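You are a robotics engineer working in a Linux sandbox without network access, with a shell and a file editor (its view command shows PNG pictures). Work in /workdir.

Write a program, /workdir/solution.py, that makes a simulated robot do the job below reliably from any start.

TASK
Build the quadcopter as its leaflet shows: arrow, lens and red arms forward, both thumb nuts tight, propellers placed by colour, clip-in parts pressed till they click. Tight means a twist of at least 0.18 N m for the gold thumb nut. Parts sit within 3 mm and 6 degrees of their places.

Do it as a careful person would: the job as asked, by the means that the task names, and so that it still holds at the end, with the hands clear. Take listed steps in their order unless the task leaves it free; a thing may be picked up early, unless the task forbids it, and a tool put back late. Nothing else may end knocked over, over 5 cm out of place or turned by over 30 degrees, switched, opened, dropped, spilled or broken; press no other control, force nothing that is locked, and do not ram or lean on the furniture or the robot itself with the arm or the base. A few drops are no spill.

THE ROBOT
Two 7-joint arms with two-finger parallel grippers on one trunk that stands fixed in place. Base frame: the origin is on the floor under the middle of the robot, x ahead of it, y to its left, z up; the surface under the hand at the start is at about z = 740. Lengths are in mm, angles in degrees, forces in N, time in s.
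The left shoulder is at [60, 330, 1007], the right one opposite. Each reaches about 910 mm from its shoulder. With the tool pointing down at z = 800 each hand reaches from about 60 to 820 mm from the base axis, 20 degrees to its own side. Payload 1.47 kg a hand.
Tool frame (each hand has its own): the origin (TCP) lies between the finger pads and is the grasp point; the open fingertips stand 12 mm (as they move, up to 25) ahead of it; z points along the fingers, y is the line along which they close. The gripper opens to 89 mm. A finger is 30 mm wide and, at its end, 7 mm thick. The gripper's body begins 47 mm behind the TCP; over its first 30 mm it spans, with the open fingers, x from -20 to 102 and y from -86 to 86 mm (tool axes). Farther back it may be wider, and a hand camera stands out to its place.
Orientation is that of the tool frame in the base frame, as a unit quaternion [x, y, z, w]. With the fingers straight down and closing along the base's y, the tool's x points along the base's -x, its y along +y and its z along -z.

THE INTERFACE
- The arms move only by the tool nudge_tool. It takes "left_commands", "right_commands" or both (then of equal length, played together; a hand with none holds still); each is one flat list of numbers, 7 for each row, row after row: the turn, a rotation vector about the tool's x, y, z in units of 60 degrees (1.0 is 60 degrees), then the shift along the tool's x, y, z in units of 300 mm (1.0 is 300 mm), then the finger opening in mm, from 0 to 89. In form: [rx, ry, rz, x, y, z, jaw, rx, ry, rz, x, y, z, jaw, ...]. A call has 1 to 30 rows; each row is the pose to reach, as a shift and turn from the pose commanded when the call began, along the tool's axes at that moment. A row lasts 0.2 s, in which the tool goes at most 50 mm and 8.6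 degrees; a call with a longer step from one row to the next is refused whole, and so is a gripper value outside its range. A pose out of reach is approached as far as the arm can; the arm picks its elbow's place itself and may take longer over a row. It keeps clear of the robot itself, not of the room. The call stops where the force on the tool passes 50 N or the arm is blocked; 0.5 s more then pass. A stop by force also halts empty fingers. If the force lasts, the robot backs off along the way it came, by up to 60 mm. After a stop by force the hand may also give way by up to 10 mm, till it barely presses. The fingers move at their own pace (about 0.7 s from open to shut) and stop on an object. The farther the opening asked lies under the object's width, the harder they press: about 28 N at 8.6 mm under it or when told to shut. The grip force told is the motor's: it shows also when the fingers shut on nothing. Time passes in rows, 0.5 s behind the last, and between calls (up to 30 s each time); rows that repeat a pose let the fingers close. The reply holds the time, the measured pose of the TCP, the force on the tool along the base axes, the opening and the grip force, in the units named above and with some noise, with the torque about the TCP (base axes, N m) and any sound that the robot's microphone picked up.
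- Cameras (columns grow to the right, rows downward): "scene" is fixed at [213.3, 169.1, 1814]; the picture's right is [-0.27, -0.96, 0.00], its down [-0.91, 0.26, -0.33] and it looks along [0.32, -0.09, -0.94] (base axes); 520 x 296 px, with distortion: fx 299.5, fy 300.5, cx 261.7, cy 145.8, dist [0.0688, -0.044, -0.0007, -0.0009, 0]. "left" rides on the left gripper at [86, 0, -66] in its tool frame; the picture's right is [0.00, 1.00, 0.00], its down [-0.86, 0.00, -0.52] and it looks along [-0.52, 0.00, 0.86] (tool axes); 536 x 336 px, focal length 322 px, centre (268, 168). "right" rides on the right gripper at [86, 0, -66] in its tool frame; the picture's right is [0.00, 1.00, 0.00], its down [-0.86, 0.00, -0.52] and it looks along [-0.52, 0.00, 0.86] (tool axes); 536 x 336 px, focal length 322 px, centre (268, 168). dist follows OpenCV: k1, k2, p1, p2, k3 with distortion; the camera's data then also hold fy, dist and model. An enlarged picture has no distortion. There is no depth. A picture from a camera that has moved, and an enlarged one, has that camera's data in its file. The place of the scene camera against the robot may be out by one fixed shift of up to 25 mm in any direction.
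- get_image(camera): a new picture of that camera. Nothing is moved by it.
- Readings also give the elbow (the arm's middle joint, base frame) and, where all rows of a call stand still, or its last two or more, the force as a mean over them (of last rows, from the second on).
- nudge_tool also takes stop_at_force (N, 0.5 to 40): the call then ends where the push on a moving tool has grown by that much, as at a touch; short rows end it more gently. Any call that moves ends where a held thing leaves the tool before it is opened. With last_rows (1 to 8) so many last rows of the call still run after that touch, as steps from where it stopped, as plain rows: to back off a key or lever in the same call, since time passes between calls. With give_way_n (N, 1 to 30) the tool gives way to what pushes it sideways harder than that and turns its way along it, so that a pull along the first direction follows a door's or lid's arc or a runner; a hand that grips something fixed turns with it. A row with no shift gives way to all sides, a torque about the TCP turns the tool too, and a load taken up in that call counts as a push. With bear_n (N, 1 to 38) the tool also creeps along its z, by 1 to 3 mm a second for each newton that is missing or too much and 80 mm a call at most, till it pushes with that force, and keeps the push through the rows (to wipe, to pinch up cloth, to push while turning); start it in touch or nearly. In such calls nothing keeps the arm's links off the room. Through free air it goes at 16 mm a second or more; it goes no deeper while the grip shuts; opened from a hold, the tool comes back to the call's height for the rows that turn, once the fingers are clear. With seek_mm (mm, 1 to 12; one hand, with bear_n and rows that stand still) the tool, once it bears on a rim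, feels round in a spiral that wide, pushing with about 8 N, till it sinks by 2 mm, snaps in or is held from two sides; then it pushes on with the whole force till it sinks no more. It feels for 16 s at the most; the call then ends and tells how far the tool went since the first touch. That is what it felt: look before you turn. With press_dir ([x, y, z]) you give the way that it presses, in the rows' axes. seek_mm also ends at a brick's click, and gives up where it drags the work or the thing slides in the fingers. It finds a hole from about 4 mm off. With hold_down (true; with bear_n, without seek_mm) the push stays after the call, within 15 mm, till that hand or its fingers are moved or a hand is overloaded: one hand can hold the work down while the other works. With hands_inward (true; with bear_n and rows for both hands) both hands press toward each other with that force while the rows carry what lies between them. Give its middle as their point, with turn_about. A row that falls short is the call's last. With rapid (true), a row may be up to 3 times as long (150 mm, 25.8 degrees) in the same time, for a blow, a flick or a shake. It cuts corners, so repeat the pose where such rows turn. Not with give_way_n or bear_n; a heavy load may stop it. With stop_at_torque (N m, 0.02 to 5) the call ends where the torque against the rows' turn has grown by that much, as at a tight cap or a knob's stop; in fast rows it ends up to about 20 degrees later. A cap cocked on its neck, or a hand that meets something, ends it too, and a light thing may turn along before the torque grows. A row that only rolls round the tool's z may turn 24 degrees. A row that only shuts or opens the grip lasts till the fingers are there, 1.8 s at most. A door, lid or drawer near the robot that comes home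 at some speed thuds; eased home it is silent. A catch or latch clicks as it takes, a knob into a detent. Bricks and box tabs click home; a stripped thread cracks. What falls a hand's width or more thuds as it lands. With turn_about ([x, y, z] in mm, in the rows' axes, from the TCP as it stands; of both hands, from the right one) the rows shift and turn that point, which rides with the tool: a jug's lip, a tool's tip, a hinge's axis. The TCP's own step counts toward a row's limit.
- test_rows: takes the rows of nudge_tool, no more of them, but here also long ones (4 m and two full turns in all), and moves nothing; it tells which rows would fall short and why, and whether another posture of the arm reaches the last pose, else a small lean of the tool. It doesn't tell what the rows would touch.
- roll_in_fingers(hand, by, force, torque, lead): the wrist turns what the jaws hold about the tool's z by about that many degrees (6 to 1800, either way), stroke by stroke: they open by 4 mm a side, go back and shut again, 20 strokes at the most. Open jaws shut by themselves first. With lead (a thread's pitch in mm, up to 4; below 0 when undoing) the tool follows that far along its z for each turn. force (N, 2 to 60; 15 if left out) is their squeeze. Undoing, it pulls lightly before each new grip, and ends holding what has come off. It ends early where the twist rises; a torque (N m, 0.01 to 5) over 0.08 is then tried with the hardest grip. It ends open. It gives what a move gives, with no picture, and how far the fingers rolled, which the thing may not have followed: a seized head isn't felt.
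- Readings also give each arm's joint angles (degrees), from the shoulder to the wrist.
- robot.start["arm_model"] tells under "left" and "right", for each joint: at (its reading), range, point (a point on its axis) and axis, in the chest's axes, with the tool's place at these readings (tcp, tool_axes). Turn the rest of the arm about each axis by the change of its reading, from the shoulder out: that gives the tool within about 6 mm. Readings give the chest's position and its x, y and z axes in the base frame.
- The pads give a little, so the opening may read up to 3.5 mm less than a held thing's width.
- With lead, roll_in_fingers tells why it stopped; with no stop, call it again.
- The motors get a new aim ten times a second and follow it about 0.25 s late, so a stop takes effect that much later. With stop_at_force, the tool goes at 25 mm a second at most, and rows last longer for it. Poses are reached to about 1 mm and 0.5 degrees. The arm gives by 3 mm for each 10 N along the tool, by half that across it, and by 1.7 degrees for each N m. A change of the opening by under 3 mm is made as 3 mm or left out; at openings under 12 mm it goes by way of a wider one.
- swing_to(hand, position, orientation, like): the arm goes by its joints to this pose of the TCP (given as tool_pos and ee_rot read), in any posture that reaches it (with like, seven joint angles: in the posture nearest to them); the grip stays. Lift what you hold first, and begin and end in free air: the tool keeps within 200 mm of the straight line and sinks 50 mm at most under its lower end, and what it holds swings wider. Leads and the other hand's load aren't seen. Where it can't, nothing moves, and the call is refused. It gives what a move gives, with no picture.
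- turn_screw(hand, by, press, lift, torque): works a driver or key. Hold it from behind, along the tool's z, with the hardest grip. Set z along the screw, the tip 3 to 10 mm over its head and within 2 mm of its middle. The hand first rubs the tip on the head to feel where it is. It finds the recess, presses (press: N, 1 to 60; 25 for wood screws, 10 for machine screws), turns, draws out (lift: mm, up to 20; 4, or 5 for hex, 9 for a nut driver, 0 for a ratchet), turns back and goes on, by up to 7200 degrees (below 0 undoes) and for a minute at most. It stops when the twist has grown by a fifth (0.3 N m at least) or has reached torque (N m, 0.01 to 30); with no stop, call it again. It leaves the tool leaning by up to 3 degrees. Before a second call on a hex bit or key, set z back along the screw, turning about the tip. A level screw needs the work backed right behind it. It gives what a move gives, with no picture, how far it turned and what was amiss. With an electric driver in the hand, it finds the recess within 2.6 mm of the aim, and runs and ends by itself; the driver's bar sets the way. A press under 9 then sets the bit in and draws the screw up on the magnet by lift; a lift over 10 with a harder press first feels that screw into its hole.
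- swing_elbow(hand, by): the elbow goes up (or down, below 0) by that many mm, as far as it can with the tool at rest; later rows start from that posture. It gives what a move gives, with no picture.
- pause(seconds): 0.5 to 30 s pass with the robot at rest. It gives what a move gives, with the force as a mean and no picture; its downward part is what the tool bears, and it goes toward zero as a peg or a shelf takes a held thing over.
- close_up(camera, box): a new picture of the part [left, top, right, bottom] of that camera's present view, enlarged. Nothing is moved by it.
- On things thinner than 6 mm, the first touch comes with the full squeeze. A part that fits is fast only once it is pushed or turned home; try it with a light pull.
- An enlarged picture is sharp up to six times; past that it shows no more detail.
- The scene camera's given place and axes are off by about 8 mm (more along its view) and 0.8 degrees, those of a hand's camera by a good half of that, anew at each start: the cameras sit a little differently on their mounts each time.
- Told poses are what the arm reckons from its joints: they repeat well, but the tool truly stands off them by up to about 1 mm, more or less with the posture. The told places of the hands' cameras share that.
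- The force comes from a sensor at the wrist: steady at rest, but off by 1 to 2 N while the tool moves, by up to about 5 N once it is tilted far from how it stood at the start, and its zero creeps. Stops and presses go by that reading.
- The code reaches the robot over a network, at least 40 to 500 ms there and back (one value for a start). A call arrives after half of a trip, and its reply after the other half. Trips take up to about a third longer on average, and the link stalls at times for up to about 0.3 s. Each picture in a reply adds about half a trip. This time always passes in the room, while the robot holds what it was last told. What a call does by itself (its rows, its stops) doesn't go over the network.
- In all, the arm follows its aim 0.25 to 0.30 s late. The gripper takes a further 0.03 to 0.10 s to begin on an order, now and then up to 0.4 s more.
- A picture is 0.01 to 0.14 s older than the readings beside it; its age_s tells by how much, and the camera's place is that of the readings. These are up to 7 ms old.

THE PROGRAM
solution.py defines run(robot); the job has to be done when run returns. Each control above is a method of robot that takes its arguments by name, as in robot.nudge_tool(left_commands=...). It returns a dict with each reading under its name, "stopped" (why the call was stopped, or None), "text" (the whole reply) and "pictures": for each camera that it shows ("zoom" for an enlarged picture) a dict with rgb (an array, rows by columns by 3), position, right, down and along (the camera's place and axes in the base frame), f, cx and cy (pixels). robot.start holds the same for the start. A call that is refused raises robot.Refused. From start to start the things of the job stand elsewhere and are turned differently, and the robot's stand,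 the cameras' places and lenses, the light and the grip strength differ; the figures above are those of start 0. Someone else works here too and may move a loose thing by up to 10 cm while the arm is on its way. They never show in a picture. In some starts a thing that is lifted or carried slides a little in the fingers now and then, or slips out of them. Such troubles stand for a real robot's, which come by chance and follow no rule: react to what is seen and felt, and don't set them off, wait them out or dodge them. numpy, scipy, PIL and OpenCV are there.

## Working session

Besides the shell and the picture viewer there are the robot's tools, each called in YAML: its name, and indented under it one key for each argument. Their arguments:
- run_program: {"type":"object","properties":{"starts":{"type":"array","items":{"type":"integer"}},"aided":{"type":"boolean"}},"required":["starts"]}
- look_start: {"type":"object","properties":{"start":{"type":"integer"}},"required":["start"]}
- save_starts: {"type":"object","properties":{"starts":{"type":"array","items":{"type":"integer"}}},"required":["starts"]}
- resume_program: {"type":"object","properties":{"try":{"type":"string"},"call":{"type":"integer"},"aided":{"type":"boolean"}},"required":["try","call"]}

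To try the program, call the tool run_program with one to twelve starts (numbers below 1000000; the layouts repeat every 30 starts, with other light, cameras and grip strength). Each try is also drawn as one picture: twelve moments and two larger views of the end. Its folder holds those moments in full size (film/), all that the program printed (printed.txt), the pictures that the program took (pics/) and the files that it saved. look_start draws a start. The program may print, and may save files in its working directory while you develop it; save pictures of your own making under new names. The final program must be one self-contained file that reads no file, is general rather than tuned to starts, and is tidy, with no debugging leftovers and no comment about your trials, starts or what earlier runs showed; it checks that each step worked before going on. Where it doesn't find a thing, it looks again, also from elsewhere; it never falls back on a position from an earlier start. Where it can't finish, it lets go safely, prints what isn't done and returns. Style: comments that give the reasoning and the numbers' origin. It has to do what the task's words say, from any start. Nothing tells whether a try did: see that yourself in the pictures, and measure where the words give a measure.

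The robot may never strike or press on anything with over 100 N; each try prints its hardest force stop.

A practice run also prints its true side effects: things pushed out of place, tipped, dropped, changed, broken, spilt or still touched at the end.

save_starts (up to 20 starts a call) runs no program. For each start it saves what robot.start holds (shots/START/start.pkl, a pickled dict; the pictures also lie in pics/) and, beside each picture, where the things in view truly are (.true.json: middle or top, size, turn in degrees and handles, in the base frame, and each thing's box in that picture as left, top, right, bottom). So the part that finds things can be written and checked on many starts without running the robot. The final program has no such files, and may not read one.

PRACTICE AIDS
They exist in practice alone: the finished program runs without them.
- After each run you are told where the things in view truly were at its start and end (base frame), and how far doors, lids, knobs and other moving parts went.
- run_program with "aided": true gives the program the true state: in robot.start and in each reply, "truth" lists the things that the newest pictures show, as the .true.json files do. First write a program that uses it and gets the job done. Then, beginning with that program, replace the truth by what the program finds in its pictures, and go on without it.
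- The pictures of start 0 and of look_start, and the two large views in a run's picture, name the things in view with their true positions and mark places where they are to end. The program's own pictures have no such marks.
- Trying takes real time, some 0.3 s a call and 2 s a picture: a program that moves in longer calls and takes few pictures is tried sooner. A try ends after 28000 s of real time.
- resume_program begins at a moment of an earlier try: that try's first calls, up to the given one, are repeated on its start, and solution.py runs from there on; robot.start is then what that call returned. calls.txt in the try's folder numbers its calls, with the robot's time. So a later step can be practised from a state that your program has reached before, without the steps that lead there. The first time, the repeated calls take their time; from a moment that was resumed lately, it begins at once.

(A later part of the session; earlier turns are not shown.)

```bash
cd /workdir && cat src/a_geometry.py src/b_parts.py
```

```text
"""Builds the quadcopter of the leaflet with two arms and their hand cameras."""
import functools
import heapq
import itertools
import re

import cv2
import numpy as np
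from scipy.optimize import least_squares
from scipy.spatial import ConvexHull, cKDTree
from scipy.spatial.transform import Rotation

# ---------------------------------------------------------------------------
# Poses are 4 x 4 matrices; lengths are in mm and angles in degrees.
# ---------------------------------------------------------------------------
X, Y, Z = np.eye(3)


def pose(p=(0, 0, 0), R=None):
    T = np.eye(4)
    T[:3, 3] = p
    if R is not None:
        T[:3, :3] = R
    return T


def shift(x=0.0, y=0.0, z=0.0):
    return pose((x, y, z))


def turn(axis, degrees):
    return pose(R=cv2.Rodrigues(np.radians(degrees) * unit(axis))[0])


def inv(T):
    return pose(-T[:3, :3].T @ T[:3, 3], T[:3, :3].T)


def carry(T, points):
    return np.asarray(points, float) @ T[:3, :3].T + T[:3, 3]


def norm(v):
    return np.linalg.norm(v, axis=-1)


def unit(v):
    v = np.asarray(v, float)
    return v / np.maximum(norm(v), 1e-12)[..., None]


def twist(T):
    """A pose as six numbers: rotation vector (radians), then shift."""
    return np.r_[Rotation.from_matrix(T[:3, :3]).as_rotvec(), T[:3, 3]]


def untwist(v):
    return pose(v[3:], cv2.Rodrigues(np.array(v[:3], float))[0])


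def angle_between(a, b):
    return np.degrees(np.arccos(np.clip(unit(a) @ unit(b), -1, 1)))


def gap(A, B):
    """Distance and angle between two poses."""
    v = twist(inv(A) @ B)
    return norm(v[3:]), np.degrees(norm(v[:3]))


def heading(v):
    return np.degrees(np.arctan2(v[1], v[0]))


def wrap(degrees):
    return (degrees + 180) % 360 - 180


def turned_about(T, point, rotation):
    """T turned about a point, by a rotation given in the outer frame."""
    return pose(point) @ rotation @ pose(-np.asarray(point)) @ T


def swing(a, b):
    """The least rotation that takes direction a to direction b."""
    axis = np.cross(unit(a), unit(b))
    if norm(axis) < 1e-9:
        axis = np.cross(a, X if abs(unit(a)[0]) < 0.9 else Y)
    return turn(axis, angle_between(a, b))


class Shape:
    """A union of convex solids, each given as (colour, corner points).

    It serves the vision (outlines and what hides them) and the planning
    (what a finger would touch) alike.
    """

    def __init__(self, solids):
        self.solids = [(colour, np.asarray(points, float)) for colour, points in solids]
        self.colours = [colour for colour, _ in solids]
        planes, self.first, samples = [], [], []
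        for index, (_, points) in enumerate(self.solids):
            hull = ConvexHull(points)
            self.first.append(sum(map(len, planes)))
            _, faces = np.unique(hull.equations.round(4), axis=0, return_index=True)
            planes.append(hull.equations[faces])
            for i, neighbours in enumerate(hull.neighbors):
                for k, j in enumerate(neighbours):
                    n1, n2 = hull.equations[i, :3], hull.equations[j, :3]
                    if j < i or n1 @ n2 > 0.9999:
                        continue
                    a, b = points[np.delete(hull.simplices[i], k)]
                    count = max(1, round(norm(b - a) / 2.0))
                    samples += [np.r_[a + (b - a) * (m + 0.5) / count, unit(b - a), n1, n2,
                                      norm(b - a) / count, index] for m in range(count)]
        self.planes = np.vstack(planes).astype(np.float32)
        # One row for every 2 mm of edge: place, direction, both faces' normals, length, solid.
        self.edges = np.array(samples)
        self.points = np.vstack([points for _, points in self.solids])
        self.low, self.high = self.points.min(0), self.points.max(0)
        self.middle = (self.low + self.high) / 2
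        self.radius = norm(self.points - self.middle).max()
        probes = np.vstack([self.points, self.edges[:, :3]])
        self.probes = probes[np.unique(np.round(probes / 2), axis=0, return_index=True)[1]]

    def cast(self, eye, rays):
        """For each ray from the eye: distance to the first solid hit (or inf) and its index."""
        slope = rays.astype(np.float32) @ self.planes[:, :3].T
        slope[np.abs(slope) < 1e-7] = 1e-7
        along = -(self.planes[:, :3] @ eye + self.planes[:, 3]).astype(np.float32) / slope
        enter = np.maximum.reduceat(np.where(slope < 0, along, -np.inf), self.first, axis=1)
        leave = np.minimum.reduceat(np.where(slope > 0, along, np.inf), self.first, axis=1)
        enter = np.where((enter < leave) & (enter > 0), enter, np.inf)
        return enter.min(1), enter.argmin(1)

    def clearance(self, points):
        """A lower bound of each point's distance from the shape; negative inside."""
        heights = points.astype(np.float32) @ self.planes[:, :3].T + self.planes[:, 3]
        return np.maximum.reduceat(heights, self.first, axis=1).min(1)


def room(shape, T, others, enough=8.0):
    """The least distance from a shape at T to any of the other (shape, pose) pairs, up to enough."""
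    least = enough
    for other, place in others:
        into = inv(place) @ T
        if norm(carry(into, shape.middle) - other.middle) < shape.radius + other.radius + least:
            for solid, points in ((other, carry(into, shape.probes)), (shape, carry(inv(into), other.probes))):
                near = points[np.all((points > solid.low - least) & (points < solid.high + least), axis=1)]
                if len(near):
                    least = min(least, float(solid.clearance(near).min()))
    return least


def lowest(shape, T):
    return carry(T, shape.points)[:, 2].min()


def prism(outline, z0, z1):
    return [(x, y, z) for x, y in outline for z in (z0, z1)]


def rectangle(width, length, x=0.0, y=0.0, corner=0.0):
    """Outline of a rectangle, with rounded corners of that radius."""
    if not corner:
        return [(x + a * width / 2, y + b * length / 2) for a in (-1, 1) for b in (-1, 1)]
    return [(x + a * (width / 2 - corner + corner * np.cos(t)), y + b * (length / 2 - corner + corner * np.sin(t)))
            for a in (-1, 1) for b in (-1, 1) for t in np.radians([0, 30, 60, 90])]


def circle(diameter, x=0.0, y=0.0, sides=20):
    # The polygon is made a little larger, so that it is as often outside the circle as inside.
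    r = diameter / 2 * (1 + (np.pi / sides) ** 2 / 3)
    return [(x + r * np.cos(t), y + r * np.sin(t)) for t in np.arange(sides) * 2 * np.pi / sides]


def bevelled(outline, z0, z1, bevel):
    """A prism whose top edge is broken by that much."""
    outline = np.array(outline)
    middle, half = outline.mean(0), np.ptp(outline, axis=0) / 2
    return prism(outline, z0, z1 - bevel) + prism(middle + (outline - middle) * (1 - bevel / half), z1, z1)[::2]


def walls(width, length, thickness, z0, z1, y=0.0):
    """The four walls of an open teal frame with these outer measures."""
    return [("teal", prism(outline, z0, z1)) for s in (-1, 1) for outline in (
        rectangle(thickness, length, s * (width - thickness) / 2, y),
        rectangle(width, thickness, 0, y + s * (length - thickness) / 2))]


# ---------------------------------------------------------------------------
# The kit. All measures were taken from enlarged pictures of its parts. Each part's z points up
# and its y forward when it is in place, and its origin lies in its underside.
# ---------------------------------------------------------------------------
def disc(diameter, z, x=0.0, y=0.0):
    """A hole's mouth, as a flat mark."""
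    return "hole", prism(circle(diameter, x, y, 12), z, z + 0.02)


def level(outline, z):
    return [(x, y, z) for x, y in outline]


def hub_solids():
    plate = [prism(outline, 8.6, 12) for outline in (
        rectangle(79.8, 60), rectangle(59.7, 131.7, corner=4), rectangle(37.7, 204.6, 0, 2.5, 4))]
    plate += [carry(turn(Z, a), prism(rectangle(29.7, 137.6, corner=4), 8.6, 12)) for a in (45, -45)]
    pins = [carry(turn(Z, a), prism(circle(5, r, 0, 8), 12, 29)) for a in (45, 135, 225, 315) for r in (37.5, 58.5)]
    studs = [prism(circle(6, 0, y, 8), 12, 48.5) for y in (-56, 56)]
    return ([("black", solid) for solid in plate] + [("steel", solid) for solid in pins + studs]
            + walls(36.55, 36.55, 1.85, 12, 17.3) + walls(32.7, 28.5, 2.95, 12, 21.5, 90)
            + [("teal", prism(circle(17.7, 0, -87), 12, 33.2)), disc(8.3, 33.2, 0, -87),
               ("white", prism([(-8.3, 25.8), (8.3, 25.8), (0, 44.5)], 12, 12.8)),
               ("foot", prism(rectangle(14, 186), 0, 8.6))])


def arm_solids(colour):
    """x runs outward; the holes at -62.5 and -41.5 go on the pins, the motor stands at 50."""
    beam = prism([(-34.6, -9), (-34.6, 9)], 15, 34) + prism([(38, -9), (38, 9)], 22.6, 34)
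    dots = [("copper", carry(shift(50) @ turn(Z, a), prism(circle(3.9, 8.85, 0, 10), 52.4, 52.42))) for a in range(0, 360, 60)]
    return [(colour, prism(rectangle(35.2, 21.9, -52.2, 0, 2), 12.1, 34)), (colour, beam),
            (colour, prism(circle(31.6, 50), 23.5, 34)), ("foot", prism(rectangle(8, 10, 51), 0, 23.5)),
            ("steel", prism(circle(26, 50), 34, 37.6)), ("black", prism(circle(27.4, 50), 37.6, 48.9)),
            ("pale", prism(circle(27.4, 50), 48.9, 49.7) + level(circle(22.7, 50), 52.4)),
            ("steel", prism(circle(5, 50, 0, 8), 52.4, 62)), disc(5.7, 34, -62.5), disc(5.7, 34, -41.5)] + dots


BLADE_LEVEL = 5.25  # 2 mm under the middle of a propeller's hub, which alone tells its top from its underside


def propeller_solids(colour, hand):
    """The blades lie along x; hand is the sense of their pitch."""
    stations = [(7, 6.6, 4), (13, 9.2, 4.6), (20, 16.1, 6.3), (28, 18.5, 5.5), (40, 16.4, 3.6), (58, 11.1, 1.6),
                (76, 5.9, 0.7)]  # radius, chord, rise across the chord
    cuts = [[(r, u * chord / 2, BLADE_LEVEL + hand * u * rise / 2 + v / 2) for u in (-1, 1) for v in (-1, 1)]
            for r, chord, rise in stations]
    blades = [(colour, carry(turn(Z, a), cuts[i] + cuts[i + 1])) for a in (0, 180) for i in range(len(cuts) - 1)]
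    return [(colour, bevelled(circle(15.6), 0, 14.5, 0.3)), disc(5.2, 14.5), disc(5.2, -0.02)] + blades


def plate_solids():
    corners = [(45.9, 43.5), (44.2, 47), (17.3, 66.8), (14.3, 67.8)]
    outline = [(a * x, b * y) for a in (-1, 1) for b in (-1, 1) for x, y in corners]
    return [("black", prism(outline, 0, 3))] + walls(41.05, 74.9, 3.1, 3, 14)


def controller_solids():
    return [("dark", bevelled(rectangle(32, 32, corner=3), 0, 16, 1)),
            ("white", prism([(-9.2, 0.9), (9.2, 0.9), (0, 13.1)], 16, 16.02)),
            ("white", prism(rectangle(6.2, 9, 0, -3.6), 16, 16.02))]


def battery_solids():
    def piece(width, height, y0, y1):
        return carry(shift(z=13) @ turn(X, -90), prism(rectangle(width, height, corner=2), y0, y1))
    return [("gold", piece(34.3, 26.4, -27, 27)), ("black", piece(33.7, 26, 27, 33.8)),
            ("black", piece(33.7, 26, -33.8, -27))]


def camera_solids():
    lens = carry(shift(z=20.5) @ turn(X, -90), prism(circle(13.8), 10, 20.8))
    return [("blue", bevelled(rectangle(25.7, 21.7, corner=2), 0, 30.2, 1)), ("black", lens)]


def nut_solids():
    return [("gold", prism(circle(25.7), 12, 21.7)), ("gold", prism(circle(15.9), 0.2, 12)),
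            disc(6.6, 21.7), disc(6.6, 0.18)]


def mast_solids():
    return [("black", prism(circle(7.5, sides=12), 1, 71) + level(circle(5.5, sides=12), 0)),
            ("black", level(circle(7.5, sides=12), 66.6) + level(circle(15.2, sides=12), 71.1)),
            ("black", prism(circle(43.6), 71.1, 81.4) + level(circle(37.7), 84.4))]


def arm_board_solids():
    """With the block for the arms' roots and two rails for the top plate."""
    return [("wood", prism(rectangle(330, 170, corner=4), 0, 8)), ("wood", prism(rectangle(216, 42, -49, -51), 8, 20)),
            ("wood", prism(rectangle(86, 10, 111, 35), 8, 18)), ("wood", prism(rectangle(86, 10, 111, -35), 8, 18))]


def propeller_board_solids():
    """With four pegs on spacers and a holder for the mast."""
    solids = [("wood", prism(rectangle(330, 180, corner=4), 0, 8)), ("wood", prism(circle(24, 130, -60, 12), 8, 28))]
    for x in (-140, -90, -40, 10):
        solids += [("wood", prism(circle(14, x, 0, 8), 8, 14)), ("steel", prism(circle(4, x, 0, 6), 14, 25))]
    return solids


class Pinch:
    """A place where the fingers can take a part.

    middle and half give the box of the part that lies between the pads, across the line along
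    which they close. cost ranks the pinches of a part; only a firm one can press the part home.
    """

    def __init__(self, middle, across, width, half, cost=0.0, firm=True):
        self.middle, self.across, self.width = np.array(middle, float), unit(across), width
        self.half, self.cost, self.firm = np.array(half, float), cost, firm


class Kind:
    """A kind of part.

    key: the colour by which it is first noticed. rests: the part's directions that can point up
    when it lies still, the usual one first. folds: how many turns about z look the same (0 for a
    round part).
    """

    def __init__(self, name, solids, key, count, rests, folds, pinches=()):
        self.name, self.shape, self.key, self.count = name, Shape(solids), key, count
        self.rests, self.folds, self.pinches = [unit(up) for up in rests], folds, pinches


def all_round(z, width, half, cost=0.0, firm=True):
    return [Pinch((0, 0, z), carry(turn(Z, a), Y), width, (0, 0, half), cost, firm) for a in range(0, 180, 15)]


HUB_PINCHES = [Pinch((0, 0, 10.3), X, 80, (0, 15, 1.7)), Pinch((0, -84, 10.3), X, 37.7, (0, 15, 1.7), 2),
               Pinch((0, 86, 10.3), X, 37.7, (0, 15, 1.7), 2)]
PLATE_PINCHES = ([Pinch((0, y, 9), X, 41, (0, 15, 5), abs(y) / 25) for y in (0, -14, 14, -28, 28)]
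                 + [Pinch((x, 0, 9), Y, 75, (8, 0, 5), 0.5 + abs(x) / 25) for x in (0, -13, 13)]
                 + [Pinch((0, y, 1.5), Z, 3, (12, 8, 0), 2, False) for y in (-58, 58)])
ARM_PINCHES = ([Pinch((x, 0, 27), Y, 18, (15, 0, 6), cost) for x, cost in ((-16, 0), (0, 0.3), (16, 0.6))]
               + [Pinch((-52, 0, 25), Y, 22, (15, 0, 9), 0.8), Pinch((-52, 0, 23), Z, 22, (15, 9, 0), 1, False),
                  Pinch((0, 0, 26), Z, 16.5, (15, 9, 0), 1, False), Pinch((50, 0, 28.7), Y, 31.6, (0, 0, 5), 1.5, False)])
# A blade is taken by its faces only: held edge to edge it would flip over between the pads.
PROPELLER_PINCHES = ([Pinch((0, 0, 7.3), Y, 15.6, (0, 0, 7)), Pinch((0, 0, 7.3), Z, 14.5, (6, 6, 0), 1, False)]
                     + [Pinch((x, 0, BLADE_LEVEL), Z, 5, (12, 6, 0), 2, False) for x in (-45, 45)])
BATTERY_PINCHES = ([Pinch((0, y, 17), X, 34.3, (0, 12, 7), abs(y) / 20) for y in (0, -12, 12, -24, 24)]
                   + [Pinch((0, 0, 17), Y, 67.6, (12, 0, 7), 0.6), Pinch((0, 0, 13), Z, 26.4, (14, 20, 0), 1, False)])
NUT_PINCHES = all_round(16.9, 25.7, 4.8) + all_round(5.5, 15.9, 5.3, 0.5, False)
CAMERA_PINCHES = [Pinch((0, 0, 21), X, 25.7, (0, 9, 8)), Pinch((0, 5, 20.5), Y, 31.7, (6, 0, 6), 1.5),
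                  Pinch((0, 0, 15.1), Z, 30.2, (10, 9, 0), 1, False)]
MAST_PINCHES = all_round(76.3, 43.6, 5) + all_round(40, 7.5, 15, 1, False)
CONTROLLER_PINCHES = [Pinch((0, 0, 11), X, 32, (0, 13, 4)), Pinch((0, 0, 11), Y, 32, (13, 0, 4)),
                      Pinch((0, 0, 8), Z, 16, (13, 13, 0), 1, False)]

ARM_BOARD = Kind("arm board", arm_board_solids(), "wood", 1, [Z], 2)
PROPELLER_BOARD = Kind("propeller board", propeller_board_solids(), "wood", 1, [Z], 2)
HUB = Kind("hub plate", hub_solids(), "teal", 1, [Z], 1, HUB_PINCHES)
PLATE = Kind("top plate", plate_solids(), "teal", 1, [Z], 2, PLATE_PINCHES)
RED_ARM = Kind("red arm", arm_solids("red"), "red", 2, [Z, Y, -Y], 1, ARM_PINCHES)
WHITE_ARM = Kind("white arm", arm_solids("white"), "white", 2, [Z, Y, -Y], 1, ARM_PINCHES)
ORANGE = Kind("orange propeller", propeller_solids("orange", -1), "orange", 2, [Z, Y, -Z], 2, PROPELLER_PINCHES)
GREEN = Kind("green propeller", propeller_solids("green", 1), "green", 2, [Z, Y, -Z], 2, PROPELLER_PINCHES)
BATTERY = Kind("battery", battery_solids(), "gold", 1, [Z, X], 2, BATTERY_PINCHES)
NUT = Kind("thumb nut", nut_solids(), "gold", 2, [Z, -Z, X], 0, NUT_PINCHES)
CAMERA = Kind("nose camera", camera_solids(), "blue", 1, [Z, X, -X, Y, -Y, -Z], 1, CAMERA_PINCHES)
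MAST = Kind("GPS mast", mast_solids(), "black", 1, [X, (1, 0, 0.25), -Z], 0, MAST_PINCHES)
CONTROLLER = Kind("flight controller", controller_solids(), "white", 1, [Z], 1, CONTROLLER_PINCHES)
PROPELLERS, ARMS = [ORANGE, GREEN], [RED_ARM, WHITE_ARM]
# Large things come first, so that their pixels are not taken for small ones.
PARTS = [HUB, PLATE, RED_ARM, WHITE_ARM, ORANGE, GREEN, BATTERY, NUT, CAMERA, MAST, CONTROLLER]
BOARDS = [ARM_BOARD, PROPELLER_BOARD]


# ---------------------------------------------------------------------------
# The hand, in the tool frame
# ---------------------------------------------------------------------------
LENS = pose((86.4, 0, -66.1), Rotation.from_matrix([[0, -0.8559, -0.5171], [1, 0, 0], [0, -0.5171, 0.8559]]).as_matrix())


def tip_reach(opening):
    """How far the fingertips stand ahead of the TCP; felt by touching the bench."""
    return float(np.interp(opening, [0, 20, 35, 50, 70, 89], [24.6, 25, 24.3, 22.5, 18.2, 12]))


def finger_solids(opening):
    """Pad, its backing and the links of both fingers."""
    tip, half = tip_reach(opening), opening / 2
    elbow = np.interp(opening, [0, 20, 89], [56, 62, 88]), np.interp(opening, [0, 20, 89], [-38, -42, -68])
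    solids = []
    for s in (-1, 1):
        solids += [prism(rectangle(30, 7, 0, s * (half + 3.5)), tip - 40, tip),
                   prism(rectangle(18, 6.5, 0, s * (half + 10.2)), tip - 40, tip - 8),
                   prism(rectangle(30, 17, 0, s * (half + 8.5)), tip - 54, tip - 39),
                   [(x, s * y, z) for x in (-11, 11) for y, z in (
                       (half + 17, tip - 42), (half + 5, tip - 50), elbow, (50, -88))]]
    return [("black", solid) for solid in solids]


def hand_solids(opening):
    """The fingers, the gripper's body with its plug, the camera on its stalk, and the wrist."""
    body = level(rectangle(44, 106), -46) + level(rectangle(76, 100), -155)
    stalk = prism(rectangle(36, 30, 88), -92, -50) + level(rectangle(10, 12, 35), -140)
    return finger_solids(opening) + [("body", solid) for solid in (
        body, stalk, prism(rectangle(30, 32, -42), -118, -82), prism(circle(100, sides=8), -290, -155))]


@functools.lru_cache(maxsize=None)
def fingers(opening):
    return Shape(finger_solids(opening))


@functools.lru_cache(maxsize=None)
def whole_hand(opening):
    return Shape(hand_solids(opening))
```

```bash
cd /workdir && cat src/c_vision.py
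```

```text
# ---------------------------------------------------------------------------
# Vision
# ---------------------------------------------------------------------------
def ramp(value, zero, one):
    return np.clip((value - zero) / (one - zero), 0, 1)


def band(value, low, high, soft):
    return np.minimum(ramp(value, low - soft, low + soft), ramp(value, high + soft, high - soft))


# How much a pixel looks like each material, from its hue (degrees), its saturation and its
# brightness, all taken after the bench's grey has been scaled to (1, 1, 1).
LOOKS = {
    "teal": lambda h, s, v: band(h, 160, 196, 5) * ramp(s, 0.18, 0.34) * ramp(s * v, 0.05, 0.12),
    "green": lambda h, s, v: band(h, 95, 158, 5) * ramp(s, 0.14, 0.3) * ramp(v, 0.2, 0.35),
    "blue": lambda h, s, v: band(h, 203, 245, 5) * ramp(s, 0.25, 0.42) * ramp(s * v, 0.08, 0.16),
    "red": lambda h, s, v: band(wrap(h), -25, 8, 4) * ramp(s, 0.3, 0.5) * ramp(v, 0.2, 0.35),
    "orange": lambda h, s, v: band(wrap(h), 7, 26, 3) * ramp(s, 0.3, 0.5) * ramp(v, 0.5, 0.8),
    "copper": lambda h, s, v: band(h, 12, 55, 5) * ramp(s, 0.2, 0.35) * ramp(v, 0.25, 0.4),
    "gold": lambda h, s, v: band(h, 30, 62, 4) * ramp(s + np.clip(h - 34, 0, 12) / 30, 0.6, 0.72) * ramp(v, 0.25, 0.4),
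    "white": lambda h, s, v: ramp(s, 0.3, 0.18) * ramp(v, 1.1, 1.3),
    "pale": lambda h, s, v: ramp(s, 0.42, 0.3) * ramp(v, 0.3, 0.55),
    "black": lambda h, s, v: ramp(v, 0.62, 0.42) * ramp(s * v, 0.2, 0.12),
    "dark": lambda h, s, v: ramp(v, 1.15, 0.7) * ramp(s * v, 0.2, 0.12),
    "wood": lambda h, s, v: band(h, 24, 42, 3) * band(s, 0.25, 0.58, 0.04) * ramp(v, 0.3, 0.5),
    "paper": lambda h, s, v: band(h, 15, 60, 5) * band(s, 0.07, 0.26, 0.02) * ramp(v, 0.8, 1.0),
    "hole": lambda h, s, v: ramp(v, 1.2, 0.7),
    # White as it may look anywhere, also in the shadow of the hand.
    "lit": lambda h, s, v: ramp(s, 0.35, 0.2) * (0.6 * ramp(v, 0.25, 0.45) + 0.4 * ramp(v, 1.1, 1.3)),
}
# Greys: whether they are brighter or darker than what lies round them.
NEUTRAL = {"white": 1, "black": -1, "dark": -1, "hole": -1, "pale": 0}
DARK = ["black", "dark"]
# What a pixel of that colour counts when a whole part is matched; unlisted colours count 1.
TELLING = {"black": 0.6, "dark": 0.4, "pale": 0, "copper": 0, "hole": 0, "steel": 0, "foot": 0}


class Picture:
    """A picture with the pose of its camera (axes: right, down, along)."""

    def __init__(self, data, correction, grey):
        self.f, self.centre = data["f"], np.array([data["cx"], data["cy"]])
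        axes = np.array([data["right"], data["down"], data["along"]]).T
        self.told = pose(data["position"], Rotation.from_matrix(axes).as_matrix())
        self.camera, self.tool = self.told @ correction, self.told @ inv(LENS)
        self.raw, self.size = data["rgb"], np.array(data["rgb"].shape[1::-1])
        self.hands, self.blockers = [], []  # (shape, pose) of the fingers, and of all else that may hide a part
        self.balance(grey)

    def balance(self, grey):
        self.rgb = self.raw.astype(np.float32) / np.float32(grey)
        self.smooth = cv2.GaussianBlur(self.rgb, (0, 0), 0.8)
        self.hsv = cv2.split(cv2.cvtColor(self.smooth, cv2.COLOR_RGB2HSV))
        self.maps = {}

    def likeness(self, colour):
        if colour not in self.maps:
            like = LOOKS[colour](*self.hsv)
            if colour == "gold":  # a nut's flat faces can glare so that no colour is left in them
                like = np.maximum(like, ramp(self.raw[..., :2].min(2).astype(float), 240, 250))
            self.maps[colour] = like.astype(np.float32)
        return self.maps[colour]

    def project(self, points):
        """Pixels (counted so that the first pixel's middle is 0) and depths of base-frame points."""
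        local = carry(inv(self.camera), points)
        depth = np.maximum(local[..., 2], 1e-3)
        return local[..., :2] / depth[..., None] * self.f + self.centre - 0.5, depth

    def rays(self, pixels):
        flat = (np.asarray(pixels, float) + 0.5 - self.centre) / self.f
        return unit(np.concatenate([flat, np.ones_like(flat[..., :1])], -1)) @ self.camera[:3, :3].T

    def on_level(self, pixels, z):
        rays, eye = self.rays(pixels), self.camera[:3, 3]
        return eye + rays * ((z - eye[2]) / rays[..., 2:])

    def shows(self, pixels, margin=0):
        return np.all((pixels >= margin) & (pixels <= self.size - 1 - margin), axis=-1)


def sample(image, pixels):
    pixels = pixels.astype(np.float32)
    return cv2.remap(image, pixels[..., 0], pixels[..., 1], cv2.INTER_LINEAR, borderMode=cv2.BORDER_REPLICATE)


def in_line(other, shape, into, eye):
    """Whether the balls round two shapes overlap as seen from the eye; into leads to the other's frame."""
    sight, aside = shape.middle - eye, carry(inv(into), other.middle) - eye
    share = max(0, aside @ sight / (sight @ sight))
    return norm(aside - share * sight) < other.radius + share * shape.radius


def outline(shape, T, picture):
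    """The points of a shape where the picture should show a change of colour.

    These are the rims of its solids as seen from the camera. Two rays, just inside and just
    outside each, tell whether it is in view and which colours meet there. White sides lie in
    shade and look like the bench, so of white solids the rims of the lit faces are taken.
    """
    eye, colours = carry(inv(T), picture.camera[:3, 3]), np.array(shape.colours)
    edges = shape.edges
    normals = edges[:, 6:12].reshape(-1, 2, 3)
    counts = ((edges[:, None, :3] - eye) * normals).sum(2) < 0
    white = colours[edges[:, 13].astype(int)] == "white"
    counts[white] &= normals[white] @ T[2, :3] > 0.6
    rim = (counts[:, 0] != counts[:, 1]) & picture.shows(picture.project(carry(T, edges[:, :3]))[0], 3)
    edges, white, face = edges[rim], white[rim], counts[rim].argmax(1)
    near, far = (normals[rim][np.arange(len(edges)), k] for k in (face, 1 - face))
    view = edges[:, :3] - eye
    across = np.cross(unit(view), edges[:, 3:6])
    length = edges[:, 12] * norm(across)
    outward = far - near * (near * far).sum(1, keepdims=True)
    across = unit(across) * np.sign((across * outward).sum(1))[:, None]
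    rays = unit(np.vstack([view - 0.2 * across, view + 0.2 * across]))
    reach, solid = shape.cast(eye, rays)
    colour = np.where(np.isfinite(reach), colours[solid], "")
    own = colours[edges[:, 13].astype(int)]
    count, distance = len(edges), norm(view)
    drops = white & (np.abs(((eye + rays[count:] * np.minimum(reach[count:], 1e4)[:, None] - edges[:, :3]) * near).sum(1)) > 0.05)
    keep = (colour[:count] == own) & (reach[:count] > distance - 8) & ((colour[count:] != own) | drops)
    keep &= np.isin(own, list(LOOKS)) & (length > 0.1) & (reach[count:] > distance - 1.5)
    index, backdrop, faint = np.flatnonzero(keep), reach[count:].copy(), np.zeros(count, bool)
    for other, place in picture.hands + picture.blockers:
        into = inv(place) @ T
        if not len(index) or not in_line(other, shape, into, eye):
            continue
        # A wider berth here: the other thing's place is known less well than the shape itself.
        beside = unit(np.vstack([view[index] + s * 0.8 * across[index] for s in (-1, 1)]))
        depth, solid = (v.reshape(2, -1) for v in other.cast(carry(into, eye), beside @ into[:3, :3].T))
        nearer = depth[1] < backdrop[index]
        backdrop[index[nearer]] = depth[1, nearer]
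        faint[index[nearer]] = np.isin(np.array(other.colours)[solid[1, nearer]], DARK) & np.isin(own[index[nearer]], DARK)
        index = index[depth.min(0) > distance[index] - 1]
    # Black before black shows no edge, and a search for it would only find some other one.
    index = index[~faint[index]]
    return edges[index, :3], across[index], length[index], own[index], colour[count:][index]


def find_edges(shape, T, picture, reach):
    """Seeks each point of the outline within reach (mm) across its edge.

    A find is a plane through the camera in which the point has to lie. Returned are the points
    (shape's frame), the planes' normals (base frame), each point's length of edge and how
    clearly it was found (0 to 1).
    """
    points, across, length, inside, outside = outline(shape, T, picture)
    if not len(points):
        return points, across, length, length
    pixels, depth = picture.project(carry(T, points))
    normal = unit(picture.project(carry(T, points + 0.1 * across))[0] - pixels)
    tangent = normal[:, ::-1] * (1, -1)
    scale = picture.f / np.median(depth)
    half = int(np.clip(reach * scale, 3, 60))
    side = int(np.clip(0.6 * scale, 2, 4))
    steps = np.arange(-half - side, half + side + 1)
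    line = pixels[:, None] + steps[None, :, None] * normal[:, None]
    offsets = [t * tangent[:, None] * np.clip(0.4 * scale, 0.7, 2.5) for t in (-1, 0, 1)]
    # The square root evens out the contrast of dark and bright edges.
    profile = np.sqrt(sum(sample(picture.smooth, line + offset) for offset in offsets) / 3 + 0.02)
    slope = norm(profile[:, side + 1:1 - side] - profile[:, side - 1:-side - 1])
    fits = np.zeros_like(slope)
    for colour, beyond in set(zip(inside, outside)):
        rows = (inside == colour) & (outside == beyond)
        like = sample(picture.likeness("lit" if colour == "white" else colour), line[rows])
        within, without = like[:, :-2 * side], like[:, 2 * side:]
        if colour in NEUTRAL:
            # Greys can't be told from the bench by their hue; the step's sign has to serve.
            step = (profile[rows, :-2 * side] - profile[rows, 2 * side:]).mean(2) * NEUTRAL[colour]
            fits[rows] = within * (ramp(step, 0.0, 0.06) if NEUTRAL[colour] else 1)
            if colour == "white":
                fits[rows] = np.maximum(fits[rows], within * ramp(without, 0.3, 0.1))
        else:
            fits[rows] = within * (1 - 0.85 * without)
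        if beyond in LOOKS and beyond != "white":
            fits[rows] *= 0.3 + 0.7 * sample(picture.likeness(beyond), line[rows])[:, 2 * side:]
    peak = np.zeros_like(slope, bool)
    peak[:, 1:-1] = (slope[:, 1:-1] >= slope[:, :-2]) & (slope[:, 1:-1] > slope[:, 2:])
    clear = peak * fits * slope / (slope + 0.03) * ramp(slope, 0.01, 0.025) * picture.shows(line[:, side:-side], 1)
    best = np.clip((clear * (1 - 0.5 * (steps[side:-side] / half) ** 2)).argmax(1), 1, 2 * half - 1)
    rows = np.arange(len(points))
    a, b, c = (slope[rows, best + k] for k in (-1, 0, 1))
    found = pixels + normal * (best - half + np.clip(0.5 * (a - c) / np.minimum(a - 2 * b + c, -1e-6), -1, 1))[:, None]
    planes = unit(np.cross(picture.rays(found - tangent), picture.rays(found + tangent)))
    planes *= np.sign((planes * (across @ T[:3, :3].T)).sum(1))[:, None]
    return points, planes, length, clear[rows, best]


class Fit:
    """A fitted pose: T, its information matrix (shape's frame), and the length and share of
    the outline that lies on edges of the pictures."""

    def __init__(self, T, information, matched, expected):
        self.T, self.information = T, information
        self.matched, self.share = matched, matched / max(expected, 1e-6)
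        self.merit = self.share * np.sqrt(matched)


def stiffness(degrees, mm, point=(0, 0, 0), axes=np.eye(3)):
    """Information matrix of a pose whose turn, and the place of one point, are known to within these spreads.

    They are one number or three each, for the rows of axes.
    """
    a, b, c = point
    lever = np.block([[axes, np.zeros((3, 3))], [axes @ [[0, c, -b], [-c, 0, a], [b, -a, 0]], axes]])
    return lever.T @ np.diag(np.r_[np.radians(degrees) * np.ones(3), mm * np.ones(3)] ** -2.0) @ lever


def fit_pose(shape, T, pictures, prior, reaches=(4, 2, 1)):
    """Moves the shape from T until its outline lies on the pictures' edges.

    prior is the information matrix of the first T, in the shape's frame.
    """
    # Blur makes a part look a little fatter or thinner, which would pass for nearness. So how far
    # all edges lie out, counted in their spreads, is a seventh unknown.
    first, swell, known = T, 0.0, np.diag([0.0] * 6 + [0.5])
    known[:6, :6] = prior
    for reach in reaches:
        finds = [(picture, find_edges(shape, T, picture, reach)) for picture in pictures]
        points, planes, length, clear = (np.concatenate([find[k] for _, find in finds]) for k in range(4))
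        eyes = np.vstack([np.tile(picture.camera[:3, 3], (len(find[0]), 1)) for picture, find in finds])
        pixel = np.concatenate([norm(carry(T, find[0]) - picture.camera[:3, 3]) / picture.f for picture, find in finds])
        # An edge is good to a third of a pixel, and the models to about 0.15 mm; the errors
        # along 10 mm of one edge are taken to be one and the same.
        spread = np.hypot(0.15, 0.35 * pixel)
        for soften in (0.5, 0.3, 0.15, 0.08):
            miss = ((carry(T, points) - eyes) * planes).sum(1) + swell * spread
            local = planes @ T[:3, :3]
            J = np.c_[np.cross(points, local), local, spread]
            weight = clear * length / 10 / spread ** 2 / (1 + (miss / (1.5 * spread + soften * reach)) ** 2) ** 2
            information = (J.T * weight) @ J
            step = np.linalg.solve(information + known, -(J.T * weight) @ miss - known @ np.r_[twist(inv(first) @ T), swell])
            T, swell = T @ untwist(step[:6]), np.clip(swell + step[6], -1.5, 1.5)
    miss = ((carry(T, points) - eyes) * planes).sum(1) + swell * spread
    matched = (length * ramp(clear, 0.05, 0.3) * ramp(np.abs(miss), 3.5 * spread, 2 * spread)).sum()
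    information = information[:6, :6] - np.outer(information[6, :6], information[6, :6]) / (information + known)[6, 6]
    return Fit(T, information, matched, length.sum())


def paint(shape, T, picture, scale, values, canvas, origin=(0, 0)):
    """Draws a shape's solids, lowest first, each with the value of its colour."""
    eye = picture.camera[:3, 3]
    corners = [carry(T, points) for _, points in shape.solids]
    ends = np.cumsum([len(points) for points in corners])
    pixels = np.split((picture.project(np.vstack(corners))[0] + 0.5) * scale - 0.5 - origin, ends[:-1])
    toward = unit(unit(eye - T[:3, 3]) + 2 * Z)
    for i in np.argsort([points.mean(0) @ toward for points in corners]):
        if shape.colours[i] in values:
            hull = cv2.convexHull(np.clip(pixels[i] * 16, -1e6, 1e6).astype(np.int32))
            cv2.fillConvexPoly(canvas, hull, values[shape.colours[i]], shift=4)
    return canvas


def cover(picture, items, margin, colours=None):
    """Mask of the pixels that these (shape, pose) pairs, or their solids of these colours, hide; widened by margin."""
    mask = np.zeros(picture.size[::-1], np.uint8)
    for shape, T in items:
        if carry(inv(picture.camera) @ T, shape.middle)[2] > 20:
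            paint(shape, T, picture, 1.0, dict.fromkeys(colours or shape.colours, 1), mask)
    return cv2.dilate(mask, np.ones((2 * margin + 1,) * 2, np.uint8))


def lying(kind, up, yaw, x, y, floor):
    """The pose of a part that rests on the floor with its middle over (x, y)."""
    T = turn(Z, yaw) @ swing(up, Z)
    T[:3, 3] = np.array([x, y, 0]) - carry(T, kind.shape.middle)
    T[2, 3] += floor - carry(T, kind.shape.points)[:, 2].min()
    return T


def match_coarse(kind, picture, spot, radius, floor, hidden, rests):
    """Tries a kind in all its rests and headings within radius of a spot.

    Each try is drawn and slid over the picture's colours at 1.5 mm to the pixel. Returned are
    (score, pose, rest's number), best first; a score is the area in mm2 that fits less the area
    that doesn't.
    """
    centre, depth = picture.project(np.array([spot[0], spot[1], floor + 15]))
    scale = min(1.0, depth / picture.f / 1.5)
    mm = depth / picture.f / scale
    slack, half = int(radius / mm) + 1, int(kind.shape.radius * 1.2 / mm) + 4
    origin = np.round((centre + 0.5) * scale - 0.5) - half
    colours = [colour for colour in dict.fromkeys(kind.shape.colours) if TELLING.get(colour, 1)]
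    values = {colour: colours.index(colour) + 1 if colour in colours else 255 for colour in kind.shape.colours}
    window = np.float32([[scale, 0, (scale - 1) / 2 - origin[0] + slack], [0, scale, (scale - 1) / 2 - origin[1] + slack]])
    votes = []
    for colour in colours:
        vote = (2 * picture.likeness(colour) - 0.8) * (1 - hidden) * np.float32(TELLING.get(colour, 1))
        vote = cv2.blur(vote, (round(1 / scale),) * 2)
        votes.append(cv2.warpAffine(vote, window, (2 * (half + slack) + 1,) * 2))
    tries = []
    for number, up in enumerate(rests):
        upright = abs(up[2]) > 0.99
        span = 360 if not upright else 360 / kind.folds if kind.folds else 1
        for yaw in np.arange(0, span, np.clip(400 / kind.shape.radius, 5, 15)):
            T = lying(kind, up, yaw, spot[0], spot[1], floor)
            labels = paint(kind.shape, T, picture, scale, values, np.zeros((2 * half + 1,) * 2, np.uint8), origin)
            x, y, w, h = cv2.boundingRect(labels)
            if not w:
                continue
            score = sum(cv2.matchTemplate(vote[y:y + h + 2 * slack, x:x + w + 2 * slack],
                                          (labels[y:y + h, x:x + w] == i + 1).astype(np.float32), cv2.TM_CCORR)
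                        for i, vote in enumerate(votes))
            _, best, _, place = cv2.minMaxLoc(score)
            middle = carry(T, kind.shape.middle)
            moved = picture.on_level(picture.project(middle)[0] + (np.array(place) - slack) / scale, middle[2])
            tries.append((best * mm ** 2, pose(moved - middle) @ T, number))
    return sorted(tries, key=lambda entry: -entry[0])


def loose_prior(T, degrees, mm, height):
    """Information of a pose whose height is known better than its place on the bench."""
    up = T[2, :3]
    prior = stiffness(degrees, mm)
    prior[3:, 3:] += np.outer(up, up) / height ** 2
    return prior


def recognise(kind, pictures, spot, radius, floor, hidden, rests):
    """The best fit of a kind near a spot, or None. The first picture is the one searched."""
    tries = match_coarse(kind, pictures[0], spot, radius, floor, hidden, rests)
    best, taken = None, []
    for score, T, rest in tries:
        if score < 0.55 * tries[0][0] or score < 20 or len(taken) >= 7:
            break
        alike = [other for other, number in taken if number == rest]
        if len(alike) >= 2 or any(gap(T, other)[1] < 40 for other in alike):
            continue
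        taken.append((T, rest))
        fit = fit_pose(kind.shape, T, pictures[:1], loose_prior(T, 6, 8, 3), (6, 4, 2))
        if fit.share > 0.25:
            fit = fit_pose(kind.shape, fit.T, pictures, loose_prior(T, 8, 8, 6), (7, 4, 2, 1))
        # An unusual rest has to fit clearly better than the usual one.
        fit.merit *= 0.95 if rest else 1
        if best is None or fit.merit > best.merit:
            best = fit
    return best


def patches(mask):
    """The pixels of each connected patch of a mask, as rows of (column, row)."""
    count, labels, stats, _ = cv2.connectedComponentsWithStats(mask)
    return [np.argwhere(labels == i)[:, ::-1] for i in range(1, count) if stats[i, cv2.CC_STAT_AREA] > 15]


def spots_of(kind, picture, hidden, floor):
    """Places on the bench where the picture shows a patch of a kind's key colour."""
    mm = (picture.camera[2, 3] - floor) / picture.f
    mask = ((picture.likeness(kind.key) > 0.5) & (hidden == 0)).astype(np.uint8)
    spots = []
    for pixels in patches(cv2.morphologyEx(mask, cv2.MORPH_CLOSE, np.ones((int(4 / mm) + 1,) * 2, np.uint8))):
        # At least a hundredth of the square round the part, at most what three of them could cover.
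        if max(40, 0.04 * kind.shape.radius ** 2 * (kind in BOARDS)) < len(pixels) * mm ** 2 < 3 * kind.shape.radius ** 2:
            spots.append(picture.on_level(pixels.mean(0), floor + 15))
    return spots


def bench_grey(pictures):
    """The colour of the bare bench, which fills most of any picture from above."""
    rgb = np.vstack([picture.raw[::4, ::4].reshape(-1, 3) for picture in pictures]).astype(float)
    return np.median(rgb[(np.ptp(rgb, axis=1) < 0.25 * rgb.max(1)) & (rgb.max(1) > 70)], axis=0)
```

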